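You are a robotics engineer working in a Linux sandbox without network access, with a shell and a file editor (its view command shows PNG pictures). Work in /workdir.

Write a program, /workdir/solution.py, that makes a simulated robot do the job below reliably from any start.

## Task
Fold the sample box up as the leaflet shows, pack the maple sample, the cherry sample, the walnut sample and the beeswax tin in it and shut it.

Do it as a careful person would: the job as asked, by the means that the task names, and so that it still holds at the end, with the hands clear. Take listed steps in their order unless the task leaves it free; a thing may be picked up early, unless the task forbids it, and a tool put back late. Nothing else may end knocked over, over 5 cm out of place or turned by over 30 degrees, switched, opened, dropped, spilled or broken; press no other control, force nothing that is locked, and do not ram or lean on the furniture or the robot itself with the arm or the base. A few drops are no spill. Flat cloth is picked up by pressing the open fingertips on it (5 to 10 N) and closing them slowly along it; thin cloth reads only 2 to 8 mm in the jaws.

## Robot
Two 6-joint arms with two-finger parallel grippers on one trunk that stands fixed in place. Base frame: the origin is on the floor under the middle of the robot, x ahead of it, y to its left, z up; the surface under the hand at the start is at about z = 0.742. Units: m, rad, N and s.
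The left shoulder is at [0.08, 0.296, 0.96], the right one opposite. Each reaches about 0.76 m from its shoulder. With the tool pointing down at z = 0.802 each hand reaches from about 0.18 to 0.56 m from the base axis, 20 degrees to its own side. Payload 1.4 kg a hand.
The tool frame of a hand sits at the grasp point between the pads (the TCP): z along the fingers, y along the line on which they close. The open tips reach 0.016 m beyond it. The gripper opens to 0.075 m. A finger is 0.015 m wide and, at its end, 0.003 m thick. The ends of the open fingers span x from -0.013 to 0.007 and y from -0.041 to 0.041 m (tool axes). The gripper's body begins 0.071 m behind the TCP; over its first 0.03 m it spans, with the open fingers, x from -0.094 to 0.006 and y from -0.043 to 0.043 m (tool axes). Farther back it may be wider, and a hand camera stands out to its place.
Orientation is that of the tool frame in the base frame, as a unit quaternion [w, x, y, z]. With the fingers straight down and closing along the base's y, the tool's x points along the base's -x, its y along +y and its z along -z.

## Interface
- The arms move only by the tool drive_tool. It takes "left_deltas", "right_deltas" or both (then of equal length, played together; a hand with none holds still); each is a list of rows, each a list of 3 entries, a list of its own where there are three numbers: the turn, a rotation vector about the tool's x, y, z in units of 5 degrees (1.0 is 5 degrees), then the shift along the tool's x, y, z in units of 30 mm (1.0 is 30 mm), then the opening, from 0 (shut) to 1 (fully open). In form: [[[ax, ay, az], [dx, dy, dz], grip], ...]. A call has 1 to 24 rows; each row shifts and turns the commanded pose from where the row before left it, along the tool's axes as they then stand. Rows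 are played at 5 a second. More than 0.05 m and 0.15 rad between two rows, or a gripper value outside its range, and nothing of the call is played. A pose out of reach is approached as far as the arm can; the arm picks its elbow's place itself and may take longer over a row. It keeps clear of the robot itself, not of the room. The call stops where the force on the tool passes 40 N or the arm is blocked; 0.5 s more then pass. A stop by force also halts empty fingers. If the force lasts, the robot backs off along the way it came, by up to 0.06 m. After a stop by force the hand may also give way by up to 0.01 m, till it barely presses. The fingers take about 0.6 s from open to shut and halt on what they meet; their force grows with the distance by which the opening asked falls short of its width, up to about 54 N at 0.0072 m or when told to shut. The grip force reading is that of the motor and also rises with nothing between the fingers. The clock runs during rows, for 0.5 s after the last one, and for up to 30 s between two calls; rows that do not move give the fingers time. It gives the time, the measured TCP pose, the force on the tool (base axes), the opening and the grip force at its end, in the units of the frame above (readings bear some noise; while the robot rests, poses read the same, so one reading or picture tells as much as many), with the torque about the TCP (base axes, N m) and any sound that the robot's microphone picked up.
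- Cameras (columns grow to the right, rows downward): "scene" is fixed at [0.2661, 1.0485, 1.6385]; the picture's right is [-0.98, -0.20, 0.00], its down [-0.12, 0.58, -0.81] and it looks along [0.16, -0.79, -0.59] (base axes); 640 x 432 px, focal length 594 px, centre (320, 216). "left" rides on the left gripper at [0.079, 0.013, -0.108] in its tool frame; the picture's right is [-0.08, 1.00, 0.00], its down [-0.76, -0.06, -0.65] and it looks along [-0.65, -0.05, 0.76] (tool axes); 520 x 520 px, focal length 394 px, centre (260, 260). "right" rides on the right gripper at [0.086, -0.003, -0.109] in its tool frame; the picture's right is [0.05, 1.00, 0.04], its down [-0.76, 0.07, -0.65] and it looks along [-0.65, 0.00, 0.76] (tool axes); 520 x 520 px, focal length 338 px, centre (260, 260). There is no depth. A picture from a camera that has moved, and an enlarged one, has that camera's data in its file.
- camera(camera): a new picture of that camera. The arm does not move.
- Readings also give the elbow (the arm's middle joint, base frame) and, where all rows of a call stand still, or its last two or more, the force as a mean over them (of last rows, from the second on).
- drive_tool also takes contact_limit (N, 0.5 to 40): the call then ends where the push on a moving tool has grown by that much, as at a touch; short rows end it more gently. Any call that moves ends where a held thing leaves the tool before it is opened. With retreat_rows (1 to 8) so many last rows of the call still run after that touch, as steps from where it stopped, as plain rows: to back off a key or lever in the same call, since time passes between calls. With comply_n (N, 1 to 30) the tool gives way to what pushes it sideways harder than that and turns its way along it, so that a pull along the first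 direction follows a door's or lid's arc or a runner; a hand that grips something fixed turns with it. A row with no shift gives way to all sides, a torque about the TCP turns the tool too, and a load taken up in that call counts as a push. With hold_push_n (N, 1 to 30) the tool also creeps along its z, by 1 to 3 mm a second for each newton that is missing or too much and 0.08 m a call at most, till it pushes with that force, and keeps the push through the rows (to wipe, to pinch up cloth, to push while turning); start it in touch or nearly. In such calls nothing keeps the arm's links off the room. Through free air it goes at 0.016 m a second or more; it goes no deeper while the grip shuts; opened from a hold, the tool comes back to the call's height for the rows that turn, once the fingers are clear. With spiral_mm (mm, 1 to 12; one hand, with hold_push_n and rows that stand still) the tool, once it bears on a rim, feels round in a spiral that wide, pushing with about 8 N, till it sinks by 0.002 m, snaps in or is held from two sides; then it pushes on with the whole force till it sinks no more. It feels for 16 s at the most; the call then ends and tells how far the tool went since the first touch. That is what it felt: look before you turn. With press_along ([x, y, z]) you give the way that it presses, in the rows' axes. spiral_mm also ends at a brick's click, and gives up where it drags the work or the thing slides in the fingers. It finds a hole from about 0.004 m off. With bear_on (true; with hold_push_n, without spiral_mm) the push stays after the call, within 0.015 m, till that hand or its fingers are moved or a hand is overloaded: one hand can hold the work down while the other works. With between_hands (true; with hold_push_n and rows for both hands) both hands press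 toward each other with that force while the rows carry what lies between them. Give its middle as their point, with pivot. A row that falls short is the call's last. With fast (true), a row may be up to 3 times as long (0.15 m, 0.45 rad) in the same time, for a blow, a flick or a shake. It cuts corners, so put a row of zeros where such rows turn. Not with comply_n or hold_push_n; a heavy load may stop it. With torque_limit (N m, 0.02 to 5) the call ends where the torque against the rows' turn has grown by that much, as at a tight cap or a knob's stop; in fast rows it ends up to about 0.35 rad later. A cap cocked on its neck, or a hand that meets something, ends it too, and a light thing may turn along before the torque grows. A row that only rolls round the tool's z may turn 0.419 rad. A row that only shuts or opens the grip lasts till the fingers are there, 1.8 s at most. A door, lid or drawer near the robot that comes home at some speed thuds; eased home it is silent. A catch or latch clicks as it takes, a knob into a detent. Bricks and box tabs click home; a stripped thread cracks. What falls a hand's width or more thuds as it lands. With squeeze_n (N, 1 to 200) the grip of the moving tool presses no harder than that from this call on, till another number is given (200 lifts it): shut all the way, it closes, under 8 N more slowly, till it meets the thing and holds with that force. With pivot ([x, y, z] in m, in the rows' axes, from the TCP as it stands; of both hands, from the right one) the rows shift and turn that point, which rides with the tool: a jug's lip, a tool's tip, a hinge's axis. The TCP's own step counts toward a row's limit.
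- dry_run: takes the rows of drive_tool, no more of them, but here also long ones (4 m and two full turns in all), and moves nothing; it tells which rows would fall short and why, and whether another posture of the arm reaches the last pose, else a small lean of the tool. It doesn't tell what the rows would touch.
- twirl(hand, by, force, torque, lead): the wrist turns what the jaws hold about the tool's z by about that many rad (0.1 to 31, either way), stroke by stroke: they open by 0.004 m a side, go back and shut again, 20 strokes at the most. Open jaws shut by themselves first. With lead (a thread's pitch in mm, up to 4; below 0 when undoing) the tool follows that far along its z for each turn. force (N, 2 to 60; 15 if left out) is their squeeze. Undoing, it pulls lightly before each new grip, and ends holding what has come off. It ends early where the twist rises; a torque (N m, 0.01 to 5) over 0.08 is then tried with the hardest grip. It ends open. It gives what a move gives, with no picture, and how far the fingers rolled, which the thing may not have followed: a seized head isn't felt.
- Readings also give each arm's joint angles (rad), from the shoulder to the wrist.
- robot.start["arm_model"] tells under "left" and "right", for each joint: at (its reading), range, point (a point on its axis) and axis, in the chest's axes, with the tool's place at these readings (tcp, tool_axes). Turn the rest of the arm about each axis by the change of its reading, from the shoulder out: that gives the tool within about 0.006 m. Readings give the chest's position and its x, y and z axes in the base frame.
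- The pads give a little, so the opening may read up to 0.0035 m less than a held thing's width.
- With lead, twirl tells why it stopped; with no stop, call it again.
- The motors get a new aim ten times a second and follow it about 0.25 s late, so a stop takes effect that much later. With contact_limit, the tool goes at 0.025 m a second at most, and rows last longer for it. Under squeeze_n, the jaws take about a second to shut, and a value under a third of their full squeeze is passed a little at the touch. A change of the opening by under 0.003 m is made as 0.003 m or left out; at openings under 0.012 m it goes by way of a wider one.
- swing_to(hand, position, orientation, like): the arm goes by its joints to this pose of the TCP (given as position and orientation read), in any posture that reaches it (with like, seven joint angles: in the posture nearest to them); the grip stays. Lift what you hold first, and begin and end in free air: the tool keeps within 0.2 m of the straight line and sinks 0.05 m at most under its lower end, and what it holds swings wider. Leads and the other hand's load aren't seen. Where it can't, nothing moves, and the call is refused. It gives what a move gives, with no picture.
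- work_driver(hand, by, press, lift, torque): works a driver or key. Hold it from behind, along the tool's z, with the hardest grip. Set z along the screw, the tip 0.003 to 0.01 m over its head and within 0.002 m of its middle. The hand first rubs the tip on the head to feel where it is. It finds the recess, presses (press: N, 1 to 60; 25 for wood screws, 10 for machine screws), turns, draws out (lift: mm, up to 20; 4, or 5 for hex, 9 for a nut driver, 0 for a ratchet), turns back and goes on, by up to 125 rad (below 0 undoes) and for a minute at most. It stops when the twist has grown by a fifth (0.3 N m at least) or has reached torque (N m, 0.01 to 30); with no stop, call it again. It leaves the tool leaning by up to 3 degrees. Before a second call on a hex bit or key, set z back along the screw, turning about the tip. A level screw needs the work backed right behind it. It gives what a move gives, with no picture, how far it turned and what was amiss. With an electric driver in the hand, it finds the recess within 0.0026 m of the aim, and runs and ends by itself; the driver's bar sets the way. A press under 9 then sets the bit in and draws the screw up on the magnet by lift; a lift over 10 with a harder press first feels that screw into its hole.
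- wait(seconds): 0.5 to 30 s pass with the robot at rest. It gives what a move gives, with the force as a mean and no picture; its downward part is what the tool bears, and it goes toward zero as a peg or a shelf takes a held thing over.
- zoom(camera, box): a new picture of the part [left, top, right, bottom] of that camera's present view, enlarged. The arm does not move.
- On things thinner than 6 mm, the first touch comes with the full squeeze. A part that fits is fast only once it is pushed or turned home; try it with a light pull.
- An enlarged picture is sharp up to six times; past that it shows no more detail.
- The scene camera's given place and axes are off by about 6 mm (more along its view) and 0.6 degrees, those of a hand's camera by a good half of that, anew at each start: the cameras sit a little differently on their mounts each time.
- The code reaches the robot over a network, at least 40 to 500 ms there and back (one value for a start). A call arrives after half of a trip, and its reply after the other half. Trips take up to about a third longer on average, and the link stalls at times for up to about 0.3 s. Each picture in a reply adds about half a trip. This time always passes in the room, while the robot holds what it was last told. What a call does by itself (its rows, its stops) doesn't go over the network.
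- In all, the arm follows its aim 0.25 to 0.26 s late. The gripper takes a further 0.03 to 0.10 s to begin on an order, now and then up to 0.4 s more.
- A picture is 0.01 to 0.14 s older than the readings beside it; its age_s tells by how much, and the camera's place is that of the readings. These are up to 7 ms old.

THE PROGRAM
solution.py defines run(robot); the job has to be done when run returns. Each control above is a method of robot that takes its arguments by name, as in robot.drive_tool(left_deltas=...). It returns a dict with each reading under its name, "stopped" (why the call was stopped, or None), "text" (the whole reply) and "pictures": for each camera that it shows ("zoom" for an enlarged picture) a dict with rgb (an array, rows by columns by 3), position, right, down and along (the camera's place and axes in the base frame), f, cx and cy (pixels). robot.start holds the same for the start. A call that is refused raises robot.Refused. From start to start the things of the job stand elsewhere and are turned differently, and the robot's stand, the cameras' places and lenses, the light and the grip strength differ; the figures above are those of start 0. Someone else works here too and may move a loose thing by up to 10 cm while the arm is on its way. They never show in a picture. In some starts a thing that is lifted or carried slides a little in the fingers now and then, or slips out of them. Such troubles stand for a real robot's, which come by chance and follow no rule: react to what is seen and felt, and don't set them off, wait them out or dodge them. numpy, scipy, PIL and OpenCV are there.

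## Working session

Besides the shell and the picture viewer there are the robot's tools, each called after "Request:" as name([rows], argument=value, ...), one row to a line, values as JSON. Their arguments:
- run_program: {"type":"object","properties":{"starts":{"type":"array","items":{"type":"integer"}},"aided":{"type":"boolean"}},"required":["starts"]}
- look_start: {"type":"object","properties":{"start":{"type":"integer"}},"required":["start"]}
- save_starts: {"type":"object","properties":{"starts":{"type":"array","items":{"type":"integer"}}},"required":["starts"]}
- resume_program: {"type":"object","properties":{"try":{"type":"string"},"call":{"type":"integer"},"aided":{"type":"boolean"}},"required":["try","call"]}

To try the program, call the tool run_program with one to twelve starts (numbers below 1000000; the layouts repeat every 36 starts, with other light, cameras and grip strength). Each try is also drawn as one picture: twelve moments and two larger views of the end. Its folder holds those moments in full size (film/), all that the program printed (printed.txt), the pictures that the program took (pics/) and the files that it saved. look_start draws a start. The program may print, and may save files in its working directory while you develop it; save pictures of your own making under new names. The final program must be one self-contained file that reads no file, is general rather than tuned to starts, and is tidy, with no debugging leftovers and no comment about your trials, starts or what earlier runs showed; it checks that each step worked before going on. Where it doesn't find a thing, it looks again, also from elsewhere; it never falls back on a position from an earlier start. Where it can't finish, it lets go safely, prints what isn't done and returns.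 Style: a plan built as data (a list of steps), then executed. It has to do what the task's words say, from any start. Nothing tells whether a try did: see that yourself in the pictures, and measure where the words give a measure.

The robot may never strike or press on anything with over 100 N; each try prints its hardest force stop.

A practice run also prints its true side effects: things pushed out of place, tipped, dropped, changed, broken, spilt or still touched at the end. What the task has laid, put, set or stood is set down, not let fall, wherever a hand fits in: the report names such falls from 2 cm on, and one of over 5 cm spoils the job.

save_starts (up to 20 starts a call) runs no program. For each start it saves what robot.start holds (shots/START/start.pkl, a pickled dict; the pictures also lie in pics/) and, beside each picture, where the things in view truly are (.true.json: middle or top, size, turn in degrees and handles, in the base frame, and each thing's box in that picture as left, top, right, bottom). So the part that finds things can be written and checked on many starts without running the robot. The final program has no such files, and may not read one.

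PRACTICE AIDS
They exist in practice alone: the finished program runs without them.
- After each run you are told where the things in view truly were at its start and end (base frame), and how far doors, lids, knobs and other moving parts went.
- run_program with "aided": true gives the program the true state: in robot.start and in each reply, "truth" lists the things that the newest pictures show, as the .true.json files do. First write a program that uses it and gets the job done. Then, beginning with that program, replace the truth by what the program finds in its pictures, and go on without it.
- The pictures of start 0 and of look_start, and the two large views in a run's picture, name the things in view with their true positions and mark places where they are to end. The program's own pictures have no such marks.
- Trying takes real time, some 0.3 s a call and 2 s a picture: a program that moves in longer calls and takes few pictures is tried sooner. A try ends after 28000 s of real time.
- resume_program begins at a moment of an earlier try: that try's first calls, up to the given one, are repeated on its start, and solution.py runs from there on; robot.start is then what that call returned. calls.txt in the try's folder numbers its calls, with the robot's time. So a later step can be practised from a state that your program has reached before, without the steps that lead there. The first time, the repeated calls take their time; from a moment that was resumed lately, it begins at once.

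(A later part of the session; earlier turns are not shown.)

```bash
cd /workdir && cat src/rig.py src/dev.py
```

```text
# ---------------------------------------------------------------- the robot

class Failure(Exception):
    """A step can't be done."""


class Halt(Failure):
    """The robot has ended a move early."""


def tool_axes(along, x_hint):
    """Orientation with the fingers along a direction and the camera's side toward another."""
    z = unit(along)
    x = unit(np.asarray(x_hint, float) - z * (z @ x_hint))
    return np.column_stack([x, np.cross(z, x), z])


class Goal:
    """A true pose of a tool, with the force that it exerts there at one of its points and the jaws' gap."""

    def __init__(self, place, force=(0, 0, 0), point=(0, 0, 0), opening=None, rows=1):
        self.pose, self.point, self.opening, self.rows = place, point, opening, rows
        self.load = np.concatenate([force, np.cross(place[:3, :3] @ point, force)])


class Rig:
    """Moves the arms to true poses and takes pictures from true places."""

    clicks = 0

    def __init__(self, robot):
        self.robot = robot
        self.reply = robot.start
        self.arms = {hand: Arm(robot.start, hand) for hand in HANDS}
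        self.scene = View(robot.start["pictures"]["scene"], "scene")
        self.tints = dict.fromkeys(("scene", *HANDS), USUAL_TINT)

    def joints(self, hand):
        """The motor angles, sharpened by the finer reading of the tool's position."""
        q = read_joints(self.reply, hand)
        T, J = self.arms[hand].chain.jacobian(q)
        return q + np.linalg.pinv(J[:3], 0.05) @ (self.reply[hand + "_position"] - T[:3, 3])

    def tool(self, hand):
        arm = self.arms[hand]
        return arm.frames(arm.short_of(self.joints(hand)), swing=arm.drift[0])[0]

    def aim(self, hand):
        return self.arms[hand].tool(self.arms[hand].aim)

    def gap(self, hand):
        return self.reply[hand + "_finger_gap"]

    def balls(self, hand):
        return arm_balls(self.arms[hand], self.joints(hand), self.gap(hand))

    def push(self, hand, point):
        """The force that a point of the tool exerts, from how far the joints trail their command."""
        arm, q = self.arms[hand], self.joints(hand)
        T, points, axes = arm.chain.frames(q)
        torques = STIFFNESS * (arm.chain.solve(arm.sent, q)[0] - q - arm.drift * DEAD_BAND)
        levers = np.cross(axes, apply(T, point) - points)
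        return np.linalg.lstsq(levers / FRICTION[:, None], torques / FRICTION, rcond=None)[0]

    def cut_short(self, hand):
        """Whether the motors' effort shows that the robot has dropped the command that was sent."""
        arm, q = self.arms[hand], self.joints(hand)
        T, J = arm.chain.jacobian(q)
        if np.linalg.norm(arm.sent[:3, 3] - T[:3, 3]) < (0.012 if arm.load.any() else 0.035):
            return False
        felt = -J.T @ np.concatenate([self.reply[hand + "_force"], self.reply[hand + "_wrist_torque"]])
        missing = STIFFNESS * (arm.chain.solve(arm.sent, q)[0] - q) - felt
        weights = np.linalg.inv(J.T * np.repeat((1.5, 0.05), 3) ** 2 @ J + np.diag(FRICTION ** 2))
        return missing @ weights @ missing > felt @ weights @ felt + 40

    def play(self, paths, tries=3, **options):
        """Plays lists of (motor angles, load, opening), aiming beyond them by what the joints give under the load."""
        rows = {hand: [] for hand in paths}
        for k in range(max(map(len, paths.values()))):
            ahead, parts = {}, 1
            for hand, path in paths.items():
                arm = self.arms[hand]
                q, arm.load, arm.grip = path[min(k, len(path) - 1)]
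                arm.drift, arm.aim = np.clip(arm.drift + (q - arm.aim) / 0.006, -1, 1), q
                ahead[hand] = arm.chain.forward(arm.beyond(q, arm.load) + arm.drift * DEAD_BAND)
                shift, angle = np.linalg.norm(difference(arm.sent, ahead[hand]).reshape(2, 3), axis=1)
                parts = max(parts, 1 + int(shift / 0.0499), 1 + int(angle / 0.1499))
            for hand, T in ahead.items():
                arm = self.arms[hand]
                for left in range(parts, 0, -1):
                    step = inverse(arm.sent) @ blend(arm.sent, T, 1 / left)
                    arm.sent = T if left == 1 else arm.sent @ step
                    rows[hand].append(([np.round(rotvec_of(step[:3, :3]) / np.radians(5), 6).tolist(),
                                        np.round(step[:3, 3] / 0.03, 6).tolist(), float(arm.grip)], arm.sent, k))
        for first in range(0, len(rows[hand]), 24):
            for hand in rows:
                options[hand + "_deltas"], sent, steps = map(list, zip(*rows[hand][first:first + 24]))
                self.arms[hand].sent = sent[-1]
            before = {hand: self.joints(hand) for hand in HANDS if hand not in paths}
            try:
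                self.reply = self.robot.drive_tool(**options)
            except self.robot.Refused:
                self.give_up(paths, "a move was refused")
            self.clicks += self.reply["text"].count("click")
            if self.reply["stopped"] or any(map(self.cut_short, HANDS)):
                reason = self.reply["stopped"] or "the held thing left the tool"
                k = steps[:max(1, int((re.findall(r"row (\d+)", reason) or [24])[0]))][-1]
                paths = {hand: path[min(k, len(path) - 1):] for hand, path in paths.items()}
                for hand, path in paths.items():
                    self.arms[hand].grip = path[0][2]
                self.resume(before)
                card_slipped = "held thing" in reason and not any(len(arm.held) for arm in self.arms.values())
                jolted = "force" in reason and all(np.linalg.norm((self.arms[hand].tool(path[0][0]) - self.tool(hand))[:3, 3]) < 0.012
                                                   for hand, path in paths.items())
                if tries and (card_slipped or jolted):
                    return self.play(paths, tries - 1, **options)
                raise Halt("an arm was stopped on its way")
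            if "out of reach" in self.reply["text"]:
                self.give_up(paths, "an arm has fallen short of its way")

    def give_up(self, hands, reason):
        for hand in hands:
            self.arms[hand].restart(self.joints(hand))
        raise Halt(reason)

    def resume(self, resting):
        """Takes up the commands after a stop, which drops them for both hands, so that a resting hand presses again."""
        self.reply, presses = self.robot.wait(seconds=1.0), {}
        for hand, arm in self.arms.items():
            if hand in resting and arm.load.any():
                presses[hand] = [(arm.aim, share * arm.load, arm.grip) for share in (0.3, 0.6, 0.8, 0.95)]
            arm.restart(resting.get(hand, self.joints(hand)))
        if presses:
            self.play(presses)

    def anchor(self, hand):
        """Makes a command that is only roughly known exact again. The hand has to be in free air."""
        arm = self.arms[hand]
        if arm.adrift and not arm.load.any():
            try:
                self.reply = self.robot.swing_to(
                    hand=hand, position=arm.sent[:3, 3].tolist(), like=self.reply[hand + "_joint angles"],
                    orientation=np.roll(Rotation.from_matrix(arm.sent[:3, :3]).as_quat(), 1).tolist())
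                arm.adrift = bool(self.reply["stopped"])
            except self.robot.Refused:
                pass
            if arm.adrift:
                arm.restart(self.joints(hand))

    def move(self, goals, speed=0.15, rest=0, **options):
        """Takes tools along straight lines through lists of goals, in step with each other."""
        goals = {hand: way if isinstance(way, list) else [way] for hand, way in goals.items()}
        paths = {hand: [(self.arms[hand].aim, self.arms[hand].load, self.arms[hand].grip)] for hand in goals}
        now = {hand: self.aim(hand) for hand in goals}
        for k in range(max(map(len, goals.values()))):
            ahead = {hand: way[k] for hand, way in goals.items() if k < len(way) and way[k] is not None}
            count = 1
            for hand, goal in ahead.items():
                step = difference(now[hand], goal.pose)
                count = max(count, goal.rows, int(np.ceil(max(
                    np.linalg.norm(step[:3]) / min(0.04, speed / 5), np.linalg.norm(step[3:]) / min(0.11, speed * 2),
                    np.linalg.norm(goal.load[:3] - paths[hand][-1][1][:3]) / 3))))
            for hand, path in paths.items():
                q, load, grip = path[-1]
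                for share in np.arange(1, count + 1) / count:
                    if hand not in ahead:
                        path.append(path[-1])
                        continue
                    goal = ahead[hand]
                    q, miss = self.arms[hand].solve(blend(now[hand], goal.pose, share), q)
                    if miss > 0.004:
                        raise Failure(f"the {hand} hand can't reach its way")
                    opening = grip if goal.opening is None else grip + (np.clip(goal.opening / 0.075, 0, 1) - grip) * share
                    path.append((q, load + (goal.load - load) * share, opening))
            now.update({hand: goal.pose for hand, goal in ahead.items()})
        self.play({hand: path[1:] + [path[-1]] * rest for hand, path in paths.items()}, **options)

    def swing(self, hand, stops):
        """Takes an arm through a list of motor angles."""
        arm, path = self.arms[hand], []
        fine = [a + (b - a) * share for a, b in zip([arm.aim] + stops, stops)
                for share in np.linspace(0, 1, 2 + int(np.abs(b - a).max() / 0.012))[1:]]
        T, q, previous = arm.sent, arm.aim, arm.aim
        for ahead in fine:
            step = difference(T, arm.chain.forward(ahead))
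            if np.linalg.norm(step[:3]) > 0.046 or np.linalg.norm(step[3:]) > 0.14 or np.abs(ahead - q).max() > 0.17:
                path.append(previous)
                T, q = arm.chain.forward(previous), previous
            previous = ahead
        self.play({hand: [(q, np.zeros(6), arm.grip) for q in path + [stops[-1]] * 3]})

    def look(self, hand):
        arm = self.arms[hand]
        picture = self.robot.camera(camera=hand)["pictures"][hand]
        view = View(picture, hand, self.tool(hand) @ arm.camera_on_tool(), self.tints[hand])
        view.joints, view.swing, view.gap = self.joints(hand), arm.drift[0], self.gap(hand)
        view.hide_solids(gripper_solids(view.gap), 6, arm.camera_on_tool())
        view.hide(self.balls(other_hand(hand)))
        view.hide(np.column_stack([apply(self.tool(hand), arm.held[:, :3]), arm.held[:, 3] + 0.003]))
        return view

    def look_scene(self, points):
        """An enlarged picture of the part of the scene that holds these points."""
        pixels = self.scene.pixels(points)
        low = np.clip(pixels.min(axis=0) - 8, 0, self.scene.size - 60)
        high = np.clip(pixels.max(axis=0) + 8, low + 60, self.scene.size)
        reply = self.robot.zoom(camera="scene", box=[int(v) for v in (*low, *high)])
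        view = View(reply["pictures"]["zoom"], "scene", self.scene.place, self.tints["scene"])
        view.hide(np.vstack([self.balls(hand) for hand in HANDS]))
        return view


FINGER_MARK = vec(0.0048, 0, 0.0165) + 0.003 * vec(-0.84, 0, -0.54)
JOINT_SCATTER = np.radians([0.06, 0.04, 0.04, 0.07, 0.1, 0.12])


class Survey:
    """Sightings of the flat blank and the fingertips, and the arms' and cameras' errors that explain them."""

    def __init__(self, rig, blank):
        self.rig = rig
        self.blanks = [blank]
        self.sightings = []
        self.fingertips = {}
        self.scene_error = np.zeros(6)

    def add(self, view, found):
        seen, covariance = found
        covariance = covariance + np.diag(vec(2, 2, 2, 8, 8, 4) * 1e-4) ** 2
        if view.camera in HANDS:
            _, points, axes = self.rig.arms[view.camera].frames(view.joints)
            R = self.blanks[-1][:3, :3]
            J = np.vstack([(np.cross(axes, self.blanks[-1][:3, 3] - points) @ R).T, (axes @ R).T]) * JOINT_SCATTER
            covariance = covariance + J @ J.T
        self.sightings.append((view.without_picture(), len(self.blanks) - 1, seen, np.linalg.inv(np.linalg.cholesky(covariance))))

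    def place_of(self, view, errors=None):
        """Where a picture was truly taken from."""
        if view.camera == "scene":
            return nudged(view.given, self.scene_error if errors is None else errors)
        arm = self.rig.arms[view.camera]
        return arm.frames(view.joints, errors, view.swing)[0] @ arm.camera_on_tool(errors)

    def misses(self, camera, errors, blanks):
        if camera == "scene":
            out = [errors / vec(0.006, 0.006, 0.012, 0.01, 0.01, 0.01)]
        else:
            arm = self.rig.arms[camera]
            out = [(errors - ERROR_USUAL) / ERROR_SPREAD]
            if camera in self.fingertips:
                view, travel, tips = self.fingertips[camera]
                marks = view.pixels(FINGER_MARK + np.outer([-0.5, 0.5], EY) * travel, arm.camera_on_tool(errors))
                thickness = (tips[3] - tips[2]) / 2
                out.append((marks - [tips[0] + thickness, tips[1] - thickness]).ravel() / 0.4)
        for view, stage, seen, weights in self.sightings:
            if view.camera == camera:
                out.append(weights @ difference(np.eye(4), inverse(blanks[stage]) @ self.place_of(view, errors) @ seen))
        return np.concatenate(out)

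    def solve(self):
        """Gauss-Newton over the blank's place and the errors of both arms and the scene camera."""
        def moved(step):
            return [nudged(blank, vec(u, v, step[0], 0, 0, angle))
                    for blank, (u, v, angle) in zip(self.blanks, step[1:ends[0]].reshape(-1, 3))]
        errors = {"scene": self.scene_error, **{hand: arm.errors for hand, arm in self.rig.arms.items()}}
        ends = np.cumsum([1 + 3 * len(self.blanks)] + [len(e) for e in errors.values()])
        for _ in range(3):
            rows, values = [], []
            for (camera, e), first, last in zip(errors.items(), ends, ends[1:]):
                value = self.misses(camera, e, self.blanks)
                J = np.zeros((len(value), ends[-1]))
                J[:, :ends[0]] = np.array([self.misses(camera, e, moved(d)) - value for d in 1e-6 * np.eye(ends[0])]).T
                J[:, first:last] = np.array([self.misses(camera, e + d, self.blanks) - value
                                             for d in 1e-6 * np.eye(len(e))]).T
                trust = (1 + (value / 4) ** 2) ** -0.5
                rows.append(J * 1e6 * trust[:, None])
                values.append(value * trust)
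            step = -np.linalg.lstsq(np.vstack(rows), np.concatenate(values), rcond=None)[0]
            self.blanks = moved(step)
            for e, first, last in zip(errors.values(), ends, ends[1:]):
                e += step[first:last]
            if np.abs(step).max() < 2e-3:
                break
        self.rig.scene.place = nudged(self.rig.scene.given, self.scene_error)


import copy, pickle, time, os, traceback
np.set_printoptions(precision=1,suppress=True,linewidth=200)
class Spy:
    """Logs every call."""
    def __init__(s,robot):
        s.robot=robot; s.start=robot.start; s.Refused=robot.Refused; s.log=[]; s.n=0; s.tag=''; s.last=robot.start; s.truth={}; s.job=None
    def __getattr__(s,name):
        f=getattr(s.robot,name)
        def call(**kw):
            s.n+=1
            r=f(**kw)
            if 'clock' in r:
                if r.get('truth'): s.truth={t['name'].replace('sample box ',''):t for t in r['truth']}
                s.last=r; s.log.append(dict(kind='move',box=angles(s),n=s.n,tag=s.tag,grip={h:a.grip for h,a in s.job.rig.arms.items()} if s.job else None,load={h:a.load for h,a in s.job.rig.arms.items()} if s.job else None,sent={h:a.sent.copy() for h,a in s.job.rig.arms.items()} if s.job else None,aim={h:a.aim.copy() for h,a in s.job.rig.arms.items()} if s.job else None,r={k:v for k,v in r.items() if k not in('pictures','truth')}))
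                extra=[l for l in r['text'].split('\n') if not l.startswith(('left_','right_','clock','chest','left joints','right joints','stops so far'))]
                if extra: print('   [%d]'%s.n,' | '.join(extra)[:300])
            for k,p in (r.get('pictures') or {}).items():
                if r.get('truth'): s.truth={t['name'].replace('sample box ',''):t for t in r['truth']}
                s.log.append(dict(kind='pic',n=s.n,cam=kw.get('camera',k),tag=s.tag,pic=p,truth=s.truth,r={k:v for k,v in s.last.items() if k not in('pictures','truth')}))
            return r
        return call
def angles(spy):
    T=spy.truth; b=T.get('sample box')
    return ' '.join('%s=%g'%(''.join(w[0] for w in n.split()) if n!='lid' else 'lid',t['now']) for n,t in sorted(T.items()) if 'now' in t and abs(t['now'])>1.5)+(' box %s %s tilt %s'%(b['centre'],b['yaw'],b['tilt']) if b else '')
def checkpoint(job,name):
    spy=job.rig.robot; job.rig.robot=None
    pickle.dump((job,spy.n,spy.start),open('ck_%s.pkl'%name,'wb')); job.rig.robot=spy
    print('CHECKPOINT',name,'call',spy.n,'clock',spy.last['clock'])
def restore(spy,path,later=None):
    import glob
    job,n,start=pickle.load(open(glob.glob('/workdir/runs/'+path.replace('/','*/ck_')+'.pkl')[0],'rb'))
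    [a.__dict__.update(chain=Chain(start,h)) for h,a in job.rig.arms.items()]; job.rig.robot=spy; job.rig.reply=spy.start if 'clock' in spy.start else job.rig.reply; spy.last=job.rig.reply; spy.start=start; spy.n=n; spy.job=job
    for k,v in Job(type('R',(),dict(start=start))).__dict__.items(): job.__dict__.setdefault(k,v)
    for a in job.rig.arms.values(): a.__dict__.setdefault('adrift',False)
    if job.carton: job.carton.panels=Carton(job.carton.place).panels
    if job.carton and job.carton.locked: job.carton.angles.update({'wall top':81,'inner wall':98.5,'near side':89.5,'far side':89.5}); job.carton.locked|={'near side','far side'}
    if later:
        r,n=later.split(':'); spy.n=int(n); e=[e for e in pickle.load(open(glob.glob('/workdir/runs/'+r+'*/log.pkl')[0],'rb'))['log'] if e['kind']=='move' and e['n']<=int(n)][-1]
        job.rig.reply=spy.last=e['r']
        for h,a in job.rig.arms.items(): a.sent=e['sent'][h]; a.aim=e['aim'][h]; a.grip=e.get('grip',{}).get(h,min(1,e['r'][h+'_finger_gap']/.075)); a.load=e.get('load',{}).get(h,np.zeros(6))
    return job
def run(robot):
    spy=Spy(robot)
    try: main(spy)
    except Exception: traceback.print_exc(file=_sys.stdout)
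    finally:
        pickle.dump(dict(start=spy.start,log=spy.log),open('log.pkl','wb'))
        print(' '*2400)


def tname(c,n):
    n=n.replace('near','right' if c.near>0 else 'left').replace('far','left' if c.near>0 else 'right')
    return n.replace('wing','lid wing').replace('flap','lid flap')
def short(n): return ''.join(w[0] for w in n.split()) if ' ' in n and 'wing' not in n else n.replace('ear ','').replace('ar ','')
def report(job,views,before,unsure,reach,tally,c):
    spy=job.rig.robot; T={}
    for e in [e for e in spy.log if e['kind']=='pic'][-len(views):]: T.update(e['truth'])
    spy.log.append(dict(kind='watch',n=spy.n,before=before,after=copy.deepcopy(c),places=[v.place for v in views],hidden=[np.packbits(v.hidden) for v in views],unsure=unsure,reach=reach,truth=T))
    out=[]
    for n,a in c.angles.items():
        t=T.get(tname(c,n),{}).get('now')
        if n in (unsure or {}) or (t is not None and abs(t-a)>3): out.append('%s=%.0f(%s)[%d/%d]'%(short(n),a,t,*tally[n]))
    d=difference(before[0].place,c.place); b=T.get('sample box')
    print('  [%d] watch'%spy.n,' '.join(out),'fit %d/%d'%tuple(sum(tally.values())),'moved',(d[:2]*1000).round(),'%.1f'%np.degrees(d[5]),*(('err',((c.place[:3,3]-b['centre'])*1000).round(),'tilt',b['tilt']) if b else ()))
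def peek(job,cam='scene',tag=''):
    spy=job.rig.robot; spy.tag=tag
    if cam=='scene': c=job.carton.corners(); job.rig.look_scene(np.vstack([c,c+0.05*EZ]))
    else: spy.camera(camera=cam)
    spy.tag=''; print(f'  [{spy.n}] {tag}:',angles(spy))
def mm(job,p): return (apply(inverse(job.carton.place),p)*1000*(job.carton.near,1,1)).round(1)
def dirn(job,f): return (job.carton.place[:3,:3].T@f*(job.carton.near,1,1)).round(1)
def s1(job,h,tip=None,tag=''):
    rig=job.rig; tip=TIP if tip is None else tip
    print('   ',tag,h[0],'aim',mm(job,apply(rig.aim(h),tip)),'is',mm(job,apply(rig.tool(h),tip)),'F',dirn(job,rig.reply[h+'_force']),'push',dirn(job,rig.push(h,tip)),'g%.1f'%(rig.gap(h)*1000))
def true_angle(job,n): return job.rig.robot.truth.get(tname(job.carton,n),{}).get('now')
class Abort(Exception): pass
DEV=dict(step=0,move=0,t=0,troubles=0,most=5)
def dev_before(job,action,args):
    DEV['t']=time.time(); DEV['n']=job.rig.robot.n; print('MOVE %d.%d'%(DEV['step'],DEV['move']),action.__name__,*[a for a in args if isinstance(a,str)],'call',job.rig.robot.n)
def dev_after(job):
    if job.rig.robot.n>DEV['n']: checkpoint(job,'m%d.%d'%(DEV['step'],DEV['move'])); print('   DONE (%.0f s)'%(time.time()-DEV['t']),angles(job.rig.robot))
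    DEV['move']+=1
def dev_trouble(job):
    tb=traceback.extract_tb(_sys.exc_info()[2]); print('   TROUBLE at call',job.rig.robot.n,'>'.join(f.name for f in tb[1:]),angles(job.rig.robot))
    if job.carton: peek(job,tag='trouble')
    for h in HANDS: peek(job,h,'trouble')
    checkpoint(job,'t%d.%d'%(DEV['step'],DEV['move'])); DEV['move']+=1; DEV['troubles']+=1
    if DEV['troubles']>=DEV['most']: raise Abort
def steps(job,first,last=None,skip=0):
    for k,(words,*moves) in list(enumerate(PLAN))[first:last]:
        DEV.update(step=k,move=skip); print('STEP',k,words)
        if not job.carry_out(words,moves[skip:]): print('GAVE UP'); return
        skip=0
    if last is None: job.carry_out('away',[(Job.back_off,)]); print('ALL DONE',angles(job.rig.robot))
def tell(job,what,o,more=''):
    T=o.poses[min(1,len(o.poses)-1)]; f=lambda v:'('+' '.join('%.0f'%x for x in v)+')'
    if job.carton: print('   %s cost %.0f room %.2f at %s lean %.0f z %s q %s q3>%.0f %s'%(what,o.cost,o.room,f(mm(job,apply(T,TIP))),np.degrees(np.arccos(min(1,-T[2,2]))),f(dirn(job,T[:3,2]*100)[:2]),f(np.degrees(o.postures[0])),np.degrees(min(q[2] for q in o.postures)),more),o.detail if isinstance(o.detail,(int,float)) else '')
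def items_truth(job):
    T=job.rig.robot.truth
    if 'sample box' not in T: return
    b=T['sample box']; B=pose(turn(EZ,b['yaw']),b['centre'])
    print('    items',[(n[:3],*(apply(inverse(B),T[n]['centre'])*1000*(job.carton.near,1,1)).round().astype(int).tolist(),round((T[n]['yaw']-b['yaw']+90)%180-90)) for n in job.items if n in T],'want',[job.carton.measure(job.berth(n)[:3,3])[:2].round().astype(int).tolist() for n in job.items])
```

```bash
cd /workdir && cat src/shut.py
```

```text
    # ------------------------------------------------------------ the back wall and the lid

    def lidding(self, R, wall, lid, share=1.0):
        """The goal for shut fingers that hold back wall and lid at these angles, their tips a little past the free edge."""
        carton, front = self.carton, self.carton.way(0, -1, 0)
        steep = 180 - self.ajar() + carton.angles["flap"] > 46
        name, lidward, angle = ("lid", 0.2855, wall + lid) if steep else ("flap", 0.328, wall + lid + 25)
        T = carton.frames({"back wall": wall, "lid": lid, "flap": carton.angles["flap"] + 10 * share})[name]
        edge = apply(T, (0, lidward, -CARD / 2))
        depth = min(np.interp(angle, (40, 90), (0.025, 0.032)), 1.1 * ((edge - corner_drop(R))[2] - self.table - 0.005))
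        rise = np.interp(wall + lid, (60, 140), (30, -50))
        force = share * np.interp(wall + lid, (20, 60), (2, 1.2)) * (cosd(rise) * front + sind(rise) * EZ)
        corner = TIP + np.sign(R[:, 1] @ front) * 0.003 * EY
        return Goal(tip_at(R, edge + depth * (sind(28) * front - cosd(28) * EZ if angle < 62 else -T[:3, 1]), corner), force, corner)

    def lifting(self, R, stages):
        """The goals for a hand that comes down behind the lid and takes it through those stages that lie ahead."""
        carton = self.carton
        touching = self.lidding(R, carton.angles["back wall"], carton.angles["lid"], 0).pose
        return ([Goal(pose(None, carton.way(0, 0.012 + 0.6 * up, up)) @ touching) for up in (0.055, 0)]
                + [self.lidding(R, *stage) for stage in stages[:-1] if sum(stage) > 178 - self.ajar()] + [self.lidding(R, *stages[-1])])

    def slanted(self, lidward, lean):
        """(Cost, orientation) of a hand that leans along the box, its fingers pointing toward the lid (1) or the front (-1)."""
        tilt = turn(np.cross(self.carton.way(0, lidward, 0), EZ), lean)
        for side, aside in itertools.product((1, -1), (0, 15, -15, 30, -30)):
            yield abs(aside) / 2, tilt @ tool_axes(-EZ, self.carton.way(side, 0, 0)) @ turn(EY, aside)

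    def lifters(self, stages):
        options = [Option(cost, [goal.pose for goal in self.lifting(R, stages)], R) for cost, R in self.slanted(-1, 50)]
        return self.feasible(self.hand("lid"), options, but=self.carton.carried_by("back wall"))

    def raise_back(self, handles, least=30):
        """Folds the back wall up against the ears; let go, it springs about half way back."""
        hand, carton = self.hand("lid"), self.carton
        if carton.angles["back wall"] >= least:
            return
        self.free_hands()
        option = self.hold_by(other_hand(hand), handles, self.lifters(RISING))
        R = option.detail
        self.approach(hand, option, 0, joining=True)
        self.recheck(hand)
        self.unsure = {"back wall": (10, 92), "lid": (-5, 90)}
        self.rig.move({hand: self.lifting(R, RISING)}, speed=0.06, rest=7)
        s1(self, hand); peek(self, tag='lid') #D
        peek(self, other_hand(hand), 'lid') #D
        eased = [self.lidding(R, *stage) for stage in ((72, 9, 0.5), (52, 3, 0), (30, 0, 0))]
        self.rig.move({hand: eased + [Goal(pose(None, carton.way(0, 0.04, 0.05)) @ eased[-1].pose)]}, speed=0.08, rest=1)
        carton.angles.update({"back wall": 39, "lid": 5})
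        self.inspect(other_hand(hand))
        if carton.angles["back wall"] < least:
            raise Failure("the back wall doesn't come up")

    def lay_back(self, handles, most=20):
        """Bends the lid back down to the table, where its wings and its flap can be folded."""
        hand, rig, carton = self.hand("lid"), self.rig, self.carton

        def goal(R, share, off=0.0, force=0.0):
            T = carton.frames({name: share * carton.angles[name] for name in ("back wall", "lid")})["lid"]
            return Goal(tip_at(R, apply(T, (0, 0.165, CARD / 2 + off)), lowest(R)), -force * T[:3, 2], TIP)

        if 180 - self.ajar() <= most:
            return
        options = [Option(cost, [goal(R, 1, 0.04).pose, goal(R, 1).pose, goal(R, 0).pose], R)
                   for cost, R in self.leanings(hand, carton.at(0, 150, 0), 20)]
        self.free_hands()
        option = self.hold_by(other_hand(hand), handles, self.feasible(hand, options, still=2))
        R = option.detail
        self.approach(hand, option, 0, joining=True)
        self.recheck(hand)
        self.unsure = {"back wall": (0, 50), "lid": (-10, 25)}
        rig.move({hand: [goal(R, 1), *(goal(R, share, force=2.5 - share) for share in (0.75, 0.5, 0.25)), goal(R, 0, force=12)]}, speed=0.06, rest=3)
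        s1(self, hand); peek(self, tag='lid') #D
        rig.move({hand: [goal(R, 0), goal(R, 0.5), goal(R, 1, 0.04)]}, speed=0.08)
        carton.angles.update({"back wall": 10, "lid": 0})
        self.inspect(other_hand(hand))
        if 180 - self.ajar() > most:
            raise Failure("the lid doesn't stay down")

    def ajar(self):
        """By how many degrees the lid stands open."""
        return 180 - self.carton.angles["back wall"] - self.carton.angles["lid"]

    def pinning(self, R, ajar, radius, push, press, gap=0.07):
        """The goal for a hand with one fingertip on the lid, so far from its crease, and the other behind the back wall."""
        carton = self.carton
        point = apply(carton.frames({"back wall": 90, "lid": 90 - ajar})["lid"], (0, 0.1325 + radius, -CARD / 2))
        tip = TIP + np.sign(R[2, 1]) * gap / 2 * EY
        steeper = turn(np.cross(carton.way(0, 1, 0), EZ), 14)
        return Goal(tip_at(steeper @ R, point, tip), carton.way(0, -push, -press), tip, gap)

    def tucking(self, R, lidward, up, push=0.0, press=0.0, nearer=0.0):
        """The goal for the upper corner of shut fingertips that point at the front of the box."""
        corner = TIP + np.sign(R[2, 1]) * 0.003 * EY
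        return Goal(tip_at(R, self.carton.at(nearer, lidward, up), corner), self.carton.way(0, push, -press), corner)

    def guide_flap(self, R, S):
        """Bends the hanging flap in by its edge, a little harder each time, till the other hand can press it down behind the front wall."""
        hand, holder, rig, carton, push = self.hand("front"), self.hand("lid"), self.rig, self.carton, 3.5

        def work(*stages):
            """Gives how far in the guiding fingers have got, and how high the pressing one still is."""
            goals = {hand: [], holder: []}
            for (nearer, lidward, up), force, ajar, press in stages:
                goals[hand].append(self.tucking(R, lidward, up, force, 0, nearer))
                goals[holder].append(self.pinning(S, ajar, 0.055 / cosd(ajar), max(force, 1.5), press))
            rig.move(goals, speed=0.03, rest=1)
            s1(self, hand, goals[hand][-1].point, '%.1f' % push); s1(self, holder, goals[holder][-1].point); peek(self, hand, 'lid') #D
            guide, presser = (carton.measure(apply(rig.tool(side), way[-1].point)) for side, way in goals.items())
            return guide[1], presser[2]

        work(((0, -116, 68), 0, 24, 3.2), ((0, -100, 68), 0.5, 24, 3.2), ((0, -85, 62), 2.8, 24, 4))
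        for _ in range(8):
            short = -71.5 - work(((0, -70, 58), push, 24, 4.5))[0]
            if short < 0 and work(((15, -69, 58), push, 18, 9), ((40, -69, 58), push, 8, 17))[1] < 62:
                rig.move({hand: [self.tucking(R, -82, 60, 0, 0, 25), self.tucking(R, -116, 90)],
                          holder: self.pinning(S, 0, 0.055, 2, 15)}, speed=0.08)
                return
            push += np.clip(0.3 * short, 0.5, 1.5)
        raise Failure("the flap doesn't go in")

    def tuck_flap(self):
        """Brings the lid over with one hand; the other steadies the box, then guides the flap in behind the front wall."""
        hand, holder, rig, carton = self.hand("front"), self.hand("lid"), self.rig, self.carton
        stages, steeper = (*RISING, (90, 30), (90, 45)), turn(np.cross(carton.way(0, -1, 0), EZ), 27)
        if self.ajar() < 13:
            return
        self.free_hands()
        options = [Option(cost, [self.tucking(*stage).pose for stage in ((R, -135, 115), (R, -74, 57), (steeper @ R, -69, 58))], R)
                   for cost, R in self.slanted(1, 45)]
        lifter, option = self.team(self.lifters(stages), self.feasible(hand, options, but=ROLLED, still=1))
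        R, S = option.detail, lifter.detail
        self.approach(holder, lifter, 0)
        self.approach(hand, option, 0, joining=True)
        self.recheck(*HANDS)
        rig.move({hand: [self.tucking(R, -74, *stage) for stage in ((64,), (56,), (57, 1.5, 10))]}, speed=0.06)
        self.unsure = CLOSING
        rig.move({holder: [*self.lifting(S, stages), self.pinning(S, 43, 0.105, 0.8, 1.6, 0),
                           self.pinning(S, 42, 0.062, 1, 3), self.pinning(S, 33, 0.062, 1.2, 3)]}, speed=0.06)
        rig.move({hand: [self.tucking(R, -74, 57), self.tucking(R, -84, 62), self.tucking(R, -116, 60), self.tucking(steeper @ R, -116, 68)]}, speed=0.1)
        self.guide_flap(steeper @ R, S)
        carton.angles.update({"back wall": 88, "lid": 90, "flap": 88})
        self.inspect(hand)
        if self.ajar() >= 13:
            raise Failure("the flap doesn't stay behind the front wall")

    def press_lid(self):
        """Presses the lid home, where the spring of its flap keeps it."""
        hand, carton = self.hand("front"), self.carton
        options = [Option(cost, [tip_at(R, carton.at(0, -50, up), lowest(R)) for up in (110, 52)])
                   for cost, R in self.leanings(hand, carton.at(0, -50, 50), 30)]
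        option = self.choose(hand, options, still=1)
        self.approach(hand, option, 0)
        T, self.unsure = self.recheck(hand) @ option.poses[1], CLOSING
        self.rig.move({hand: [Goal(T, -4 * EZ, TIP), Goal(T, carton.way(0, -1, -14), TIP)]}, speed=0.04, rest=3)
        s1(self, hand, lowest(T), 'pressed'); peek(self, tag='lid') #D
        height = carton.measure(apply(self.rig.tool(hand), lowest(T)))[2]
        self.inspect(hand)
        if height > 57 or self.ajar() > 8:
            raise Failure("the lid doesn't stay shut")

    # ------------------------------------------------------------ mishaps

    def back_off(self):
        """Gets both hands clear, whatever they were doing. A thing that is still held goes back to its place."""
        rig = self.rig
        for hand in sorted(HANDS, key=lambda hand: hand in self.clasping or rig.arms[hand].load[2] < -5):
            arm = rig.arms[hand]
            if len(arm.held) and self.grips(hand, self.carried):
                place = self.items[self.carried].place
                self.rise(hand)
                self.travel(hand, arm.solve(raised(place @ self.grasp, 0.06), USUAL_POSTURE)[0])
                self.put(hand, place)
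            elif len(arm.held):
                self.items[self.carried].place = pose(self.items[self.carried].place[:3, :3], (*rig.tool(hand)[:2, 3], self.table))
                self.carried, arm.held = None, np.zeros((0, 4))
            wider = min(0.075, rig.gap(hand) + 0.012) if rig.gap(hand) > 0.0005 or hand in self.clasping else 0
            rig.move({hand: [Goal(rig.tool(hand), opening=wider)]}, rest=4, squeeze_n=200)
            self.clasping.discard(hand)
            self.rise(hand)
        for hand in HANDS:
            self.park(hand)

    def rise(self, hand):
        """Draws a hand up and back along its fingers till it is over the box's walls."""
        T = self.rig.aim(hand)
        way = unit(EZ - T[:3, 2])
        for height in (0.13, 0.1, 0.07):
            above = pose(None, way / way[2] * max(0, self.table + height - apply(T, TIP)[2])) @ T
            if self.postures(hand, [above]):
                return self.rig.move({hand: Goal(above)}, speed=0.08)

    def find_box(self):
        try:
            self.inspect(self.hand("front"), 0.048)
        except Failure:
            self.inspect(self.hand("lid"), 0.048)

    def carry_out(self, words, moves):
        """Does a step of the plan; after a mishap it looks at the box and begins the step anew. Tells whether it worked."""
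        for self.setbacks in range(4):
            try:
                if self.setbacks:
                    self.back_off()
                if self.setbacks and self.carton:
                    self.find_box()
                for action, *arguments in moves:
                    dev_before(self, action, arguments) #D
                    action(self, *arguments)
                    dev_after(self) #D
                return True
            except (Failure, self.rig.robot.Refused) as trouble:
                print(f"Trouble at the step '{words}': {trouble}.")
                dev_trouble(self) #D
        return False
```

```bash
cd /workdir && cat seg; ./seg 119_43 7.0 8.0 220
```

```text
#!/bin/bash
# seg RUN_START FROM TO [width] : part of a log between two MOVE numbers (regex)
sed -n "/^MOVE $2/,/^MOVE $3/p" /workdir/runs/${1/_/_start}/printed.txt | grep -v "^CHECKPOINT\|trouble:" | sed -E 's/ box \[[^]]*\] [-0-9.]+//; s/ +/ /g' | cut -c1-${4:-190}
MOVE 7.0 haul front call 308
 station miss [-2.7 1.7] [-1.2]
MOVE 7.1 lever lid wall top call 308
 work cost 48 room 1.00 at (100 40 28) lean 21 z (-12 -34) q (57 23 112 22 83 -36) q3>67 0.9
 hold cost 43 room 0.73 at (-5 -127 4) lean 30 z (-33 38) q (3 26 130 2 70 36) q3>127 apart 41 total 91 
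 lag 0.9
 [316] watch fit 459/515 moved [ 0. -1.] 0.0 err [-4. -0. 3.] tilt 0
 r aim [ 99.9 -55.4 149.2] is [100.7 -36.2 136.7] F [ 1.2 6.4 -5.5] push [ 0.4 -2.1 4.3] g3.2
 [319] lever: bw=-1.7 fw=13.9 lfe=79.6 ls=86.9 rbe=-24.3 rfe=78.5 rs=85.2 wt=33.7 tilt 48
 [326] watch fw=0(4.3)[2/4] wt=26(14.3)[2/3] nfe=82(78.5)[22/31] fit 582/704 moved [2. 6.] -1.0 err [-5. 1. 3.] tilt 0
 DONE (54 s) fw=4.3 lfe=79.6 ls=86.9 rbe=-24.3 rfe=78.5 rs=82.9 wt=14.3 tilt 0
MOVE 7.2 roll_front call 326
 work cost 0 room 1.00 at (-0 -216 -2) lean 0 z (0 0) q (11 34 96 51 90 12) q3>90 
 hold cost 18 room 1.00 at (0 60 2) lean 0 z (0 0) q (38 52 75 50 89 84) q3>72 apart 37 total 18 
 [332] watch fw=0(4.2)[2/2] wt=24(14.3)[0/0] fit 336/447 moved [2. 1.] -0.0 err [-3. 2. 3.] tilt 0
 up [-56.5 76.7] g60.3 [-0.8 2. -3.1] fw=90.8 iw=8.6 lbe=-41.5 lfe=94.7 ls=84.3 rbe=-24.3 rfe=94.5 rs=81.5 wt=34.9 tilt 0
 [-49. 67.9] g67.2 [-0.6 1.6 -5.2] fw=91.2 iw=11.6 lbe=-41.5 lfe=100.5 ls=84.2 rbe=-24.3 rfe=97.7 rs=82.3 wt=51 tilt 0
 [-45.7 59.9] g67.0 [-0.4 1.6 -7.5] fw=91.2 iw=16.9 lbe=-41.5 lfe=100.2 ls=84.2 rbe=-24.3 rfe=99 rs=83.7 wt=60.9 tilt 0
 [-45.5 50.5] g67.0 [ -0.5 1.9 -11.5] fw=91 iw=42.9 lbe=-41.5 lfe=98.1 ls=84.5 rbe=-24.3 rfe=97.6 rs=84.4 wt=56.1 tilt 0
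 ease [-47.1 68.2] g67.2 [-0.5 0.6 -0.1] fw=90.7 iw=25.9 lbe=-41.5 lfe=93 ls=84.7 rbe=-24.3 rfe=93.2 rs=84.6 wt=42.7 tilt 0
 [-46. 63.] g67.2 [-0.5 0.6 -2.9] fw=90.5 iw=28.5 lbe=-41.5 lfe=93.3 ls=84.9 rbe=-24.3 rfe=93.5 rs=84.7 wt=47.8 tilt 0
 [-43.9 52.6] g67.0 [-0.3 0.5 -4. ] fw=90.7 iw=35.6 lbe=-41.5 lfe=95.1 ls=85.4 rbe=-24.3 rfe=95.1 rs=85.4 wt=59.5 tilt 0
 [-45. 42.8] g67.2 [-0.3 1.2 -8. ] fw=90.7 iw=51.2 lbe=-41.5 lfe=94.8 ls=86 rbe=-24.3 rfe=94.9 rs=86 wt=63.2 tilt 0
 down [-53.1 11.6] g27.3 [-0.5 -0.5 -4.7] fw=89.3 iw=58.3 lbe=-41.5 lfe=89.6 ls=90 rbe=-24.3 rfe=89.6 rs=90 wt=97.1 tilt 0
 shut [-68. 12.8] g8.8 [-0.5 0.6 0.3] fw=89.9 iw=109.3 lbe=-41.5 lfe=89.6 ls=90 rbe=-24.3 rfe=89.6 rs=89.9 wt=70.9 tilt 0
 [349] heard: click, click
 locked 2 [-74.9 102.2] g0.0 [-0.2 0. 0.6] fw=89.5 iw=98.5 lbe=-41.5 lfe=89.6 ls=89.6 rbe=-24.3 rfe=89.6 rs=89.6 wt=80.5 tilt 0
 [352] watch fit 273/326 moved [-3. -4.] -0.2 err [-6. -1. 3.] tilt 0
 DONE (78 s) fw=89.5 iw=98.5 lbe=-41.5 lfe=89.6 ls=89.6 rbe=-24.3 rfe=89.6 rs=89.6 wt=80.5 tilt 0
STEP 8 turn in the back ears
MOVE 8.0 haul back call 352
```

```bash
cd /workdir && ./seg 119_38 7.0 8.0 200 | head -70
```

```text
MOVE 7.0 haul front call 379
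 station miss [-2.7 -4.9] [-0.5]
MOVE 7.1 lever lid wall top call 379
 work cost 49 room 1.00 at (100 40 28) lean 21 z (-12 -34) q (56 25 108 29 84 -40) q3>62 0.9
 hold cost 44 room 0.73 at (3 -123 4) lean 30 z (-11 49) q (0 34 118 22 62 31) q3>116 apart 39 total 94 
 lag 0.9
 [387] watch nbe=-22(-25.2)[14/16] fit 337/386 moved [-1. 4.] 0.0 err [ 9. 11. 0.] tilt 0
 r aim [100. -55.4 149.2] is [100.7 -37.4 127.3] F [-0.5 5. -6.1] push [ 0.8 -2.1 7.1] g3.2
 [390] lever: bw=-2.3 fw=28 lfe=79.4 ls=86.6 rbe=-25.2 rfe=78.7 rs=84.5 wt=22.5 tilt 51
 [397] watch fw=0(11.6)[24/26] wt=11(8.0)[2/2] nbe=-22(-25.2)[5/6] fit 445/558 moved [4. 5.] -0.5 err [10. 9. 0.] tilt 0
Trouble at the step 'roll the front wall over the ears and lock it': the wall top stays flat.
 TROUBLE at call 397 lever fw=11.6 lfe=79.5 ls=86.4 rbe=-25.2 rfe=78.7 rs=82.4 wt=8 tilt 0
 left cost 18 room 1.00 at (120 10 221) lean 20 z (-21 -27) q (55 24 79 84 109 17) q3>79 
 [409] watch fw=0(11.6)[34/41] wt=16(8.0)[3/4] fit 499/679 moved [ 0. -2.] 0.1 err [10. 7. 0.] tilt 0
MOVE 7.2 haul front call 409
 station miss [ -5.6 -12. ] [-0.2]
MOVE 7.3 lever lid wall top call 409
MOVE 7.4 roll_front call 409
 work cost 11 room 1.00 at (-0 -216 -1) lean 10 z (-17 -0) q (12 23 111 38 93 12) q3>105 
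 hold cost 24 room 1.00 at (1 55 2) lean 10 z (-5 -17) q (36 49 83 44 84 78) q3>80 apart 41 total 35 
 [416] watch fw=0(11.5)[2/5] wt=15(8.0)[0/0] nbe=-22(-25.2)[8/18] fit 272/353 moved [0. 1.] 0.0 err [11. 8. 0.] tilt 0
 up [-66.7 74.5] g59.9 [-0.4 3.7 -3.1] fw=92.2 iw=9.6 lbe=-25.4 lfe=107.7 ls=83 rbe=-25.2 rfe=103.9 rs=81.3 wt=21.6 tilt 0
 [-57.2 65.7] g66.3 [-0.3 2.9 -5.2] fw=92.3 iw=11.5 lbe=-25.4 lfe=109.7 ls=83 rbe=-25.2 rfe=104.8 rs=81.2 wt=48.2 tilt 0
 [-54.3 60.4] g66.1 [-0.8 3.3 -9.5] fw=92.3 iw=14 lbe=-25.4 lfe=109.7 ls=83 rbe=-25.2 rfe=105.4 rs=81.7 wt=58.4 tilt 0
 [-53.9 57.5] g66.1 [ -1.5 4.3 -17.5] fw=92.2 iw=26 lbe=-25.4 lfe=108.7 ls=83 rbe=-25.2 rfe=105.7 rs=82.4 wt=56.2 tilt 0
 ease [-55.1 68.2] g66.3 [ 0. 2.2 -0.3] fw=91 iw=15.7 lbe=-25.4 lfe=95.4 ls=83 rbe=-25.2 rfe=95.5 rs=83 wt=45.2 tilt 0
 [-53.3 62.7] g66.5 [ 0. 1.9 -3. ] fw=91.2 iw=18.8 lbe=-25.4 lfe=97.3 ls=83 rbe=-25.2 rfe=97.3 rs=83 wt=53.1 tilt 0
 [-52. 58.] g66.3 [-0.5 2.7 -7.7] fw=91.2 iw=27.5 lbe=-25.4 lfe=98.3 ls=83.2 rbe=-25.2 rfe=98.3 rs=83.2 wt=56.1 tilt 0
 [-52.6 51.8] g66.1 [ -0.9 3.5 -14. ] fw=91.1 iw=50.7 lbe=-25.4 lfe=96.7 ls=83.5 rbe=-25.2 rfe=96.7 rs=83.5 wt=50 tilt 0
 ease [-51.5 67. ] g66.5 [-0.1 1.6 0.7] fw=90.3 iw=30.4 lbe=-25.4 lfe=92.9 ls=83.8 rbe=-25.2 rfe=92.9 rs=83.8 wt=39.8 tilt 0
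 [-49.4 61.7] g66.5 [-0.1 1.1 -2.1] fw=90.8 iw=34.2 lbe=-25.4 lfe=94.2 ls=84 rbe=-25.2 rfe=94.2 rs=84 wt=45.4 tilt 0
 [-48.7 51.5] g66.3 [ 0. 1.4 -3.6] fw=90.9 iw=42.7 lbe=-25.4 lfe=96.1 ls=84.4 rbe=-25.2 rfe=96.1 rs=84.4 wt=56.6 tilt 0
 [-48.7 40.4] g66.7 [ 0.2 1.3 -11. ] fw=90.7 iw=73.5 lbe=-25.4 lfe=93.8 ls=84.7 rbe=-25.2 rfe=93.8 rs=84.7 wt=49.9 tilt 0
 down [-55.9 8.2] g27.9 [ 0.2 -0.3 -2.6] fw=88.7 iw=101.1 lbe=-25.4 lfe=89.5 ls=87.2 rbe=-25.2 rfe=89.5 rs=87.2 wt=57.4 tilt 0
 shut [-71. 8.] g8.4 [0.1 1.3 3.5] fw=90.5 iw=119.2 lbe=-25.4 lfe=90 ls=87.9 rbe=-25.2 rfe=90 rs=87.9 wt=60.3 tilt 0
 locked 0 [-74.1 99.2] g0.0 [-0.2 -0.4 1.8] fw=51.5 iw=69.2 lbe=-25.4 lfe=87.6 ls=90.3 rbe=-25.2 rfe=87.4 rs=90.1 wt=34.5 tilt 0
 [440] watch fw=52(51.5)[32/36] wt=85(34.5)[30/30] iw=108(69.2)[0/3] ffe=108(87.6)[2/12] fit 244/303 moved [-3. 1.] 0.2 err [8. 9. 0.] tilt 0
Trouble at the step 'roll the front wall over the ears and lock it': the front wall doesn't stay rolled.
 TROUBLE at call 440 roll_front>check_roll fw=51.5 iw=69.2 lbe=-25.4 lfe=87.6 ls=90.3 rbe=-25.2 rfe=87.4 rs=90.1 wt=34.5 tilt 0
 left cost 21 room 1.00 at (52 -18 175) lean 0 z (0 0) q (36 27 82 72 90 -3) q3>82 
 [452] watch wt=84(34.5)[48/48] iw=108(69.2)[1/6] nfe=114(87.4)[2/15] fit 415/560 moved [ 2. -0.] -0.1 err [10. 9. 0.] tilt 0
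MOVE 7.5 haul front call 452
 station miss [ -5.2 -13.6] [-0.3]
MOVE 7.6 lever lid wall top call 452
MOVE 7.7 roll_front call 452
 work cost 7 room 1.00 at (-0 -216 -1) lean 10 z (-17 -0) q (12 23 111 38 93 12) q3>105 
 hold cost 26 room 1.00 at (-3 57 2) lean 10 z (-5 -17) q (38 55 70 51 84 35) q3>66 apart 35 total 33 
 [458] watch wt=84(34.5)[0/0] iw=108(69.2)[0/6] nfe=139(87.4)[2/17] fit 195/284 moved [ 1. -2.] 0.1 err [11. 7. 0.] tilt 0
 up [-86.8 27. ] g60.4 [-0. 0.2 -0. ] fw=24.4 iw=108.3 lbe=-25.3 ls=88.3 rbe=-25.2 rfe=93.6 rs=88.1 wt=50.2 tilt 0
 [-48.2 55.4] g66.3 [ 0.1 -0.3 1.5] fw=29.1 iw=69.1 lbe=-25.3 ls=87.3 rbe=-25.2 rfe=79.9 rs=87.1 wt=34.2 tilt 0
 [-48.6 45.4] g66.3 [ 0.3 0.5 -0.4] fw=26.8 iw=74 lbe=-25.3 ls=87.3 rbe=-25.2 rfe=79.7 rs=87.1 wt=35 tilt 0
 [-53.8 28.8] g66.3 [ 0.7 1.2 -1.1] fw=11.8 iw=86.2 lbe=-25.3 ls=87.3 rbe=-25.2 rfe=79.7 rs=87.1 wt=39.6 tilt 0
 down [-77.8 5.2] g27.6 [ 0.4 3.3 -3. ] iw=122.5 lbe=-25.3 ls=87.3 rbe=-25.2 rfe=85.5 rs=87.1 wt=56.7 tilt 0
 shut [-71.4 13.7] g0.2 [0. 0.9 0.6] fw=16.7 iw=70.6 lbe=-25.3 ls=87.3 rbe=-25.2 rfe=79.7 rs=87.1 wt=34 tilt 0
 locked 0 [-76.9 100.7] g0.0 [-0.2 0.5 0.8] fw=16.5 iw=68.5 lbe=-25.3 ls=87.3 rbe=-25.2 rfe=75.3 rs=86 wt=32.7 tilt 0
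 [473] watch fw=17(16.5)[4/4] wt=38(32.7)[17/18] iw=63(68.5)[82/103] ns=91(86.0)[14/32] nfe=90(75.3)[2/6] ffe=91(80.5)[10/10] fit 251/302 moved [-1. -2.] -0.1 err [10. 5. 0.] tilt 0
Trouble at the step 'roll the front wall over the ears and lock it': the front wall doesn't stay rolled.
 TROUBLE at call 473 roll_front>check_roll fw=16.5 iw=68.5 lbe=-25.3 lfe=80.5 ls=87.3 rbe=-25.2 rfe=75.3 rs=86 wt=32.7 tilt 0
 left cost 23 room 1.00 at (52 -89 116) lean 28 z (-3 47) q (14 14 117 41 64 -26) q3>117 
 [485] watch wt=38(32.7)[13/13] iw=81(68.4)[20/61] fit 459/591 moved [1. 5.] 0.0 err [11. 8. 0.] tilt 0
MOVE 7.8 haul front call 485
 station miss [ -6.6 -14.3] [-0.4]
MOVE 7.9 lever lid wall top call 485
MOVE 7.10 roll_front call 485
 work cost 31 room 1.00 at (0 -216 -1) lean 10 z (-17 -0) q (12 23 111 38 93 12) q3>105 
 hold cost 23 room 1.00 at (1 55 2) lean 10 z (-5 -17) q (36 49 82 45 84 78) q3>79 apart 41 total 54 
 [490] watch wt=37(32.7)[16/16] iw=73(68.4)[35/62] ns=82(86.0)[31/48] nbe=-20(-25.2)[4/18] ffe=65(80.5)[11/16] fit 267/353 moved [-4. -2.] 0.1 err [7. 6. 0.] tilt 0
 up [-89.6 49.3] g59.1 [ -1.5 8.2 -13.5] fw=47.3 iw=81.3 lbe=-25.3 lfe=104.2 ls=89.1 rbe=-25.2 rfe=107 rs=88.4 wt=42 tilt 0
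 [-51.4 58. ] g64.2 [0.2 0.7 0.1] fw=27.6 iw=70.7 lbe=-25.3 lfe=83.1 ls=89.1 rbe=-25.2 rfe=81.8 rs=88.4 wt=34.3 tilt 0
 [-50.3 45.2] g64.4 [ 0.3 0.6 -0.1] fw=25.1 iw=74.1 lbe=-25.3 lfe=82.5 ls=89.1 rbe=-25.2 rfe=81 rs=88.4 wt=34.8 tilt 0
```

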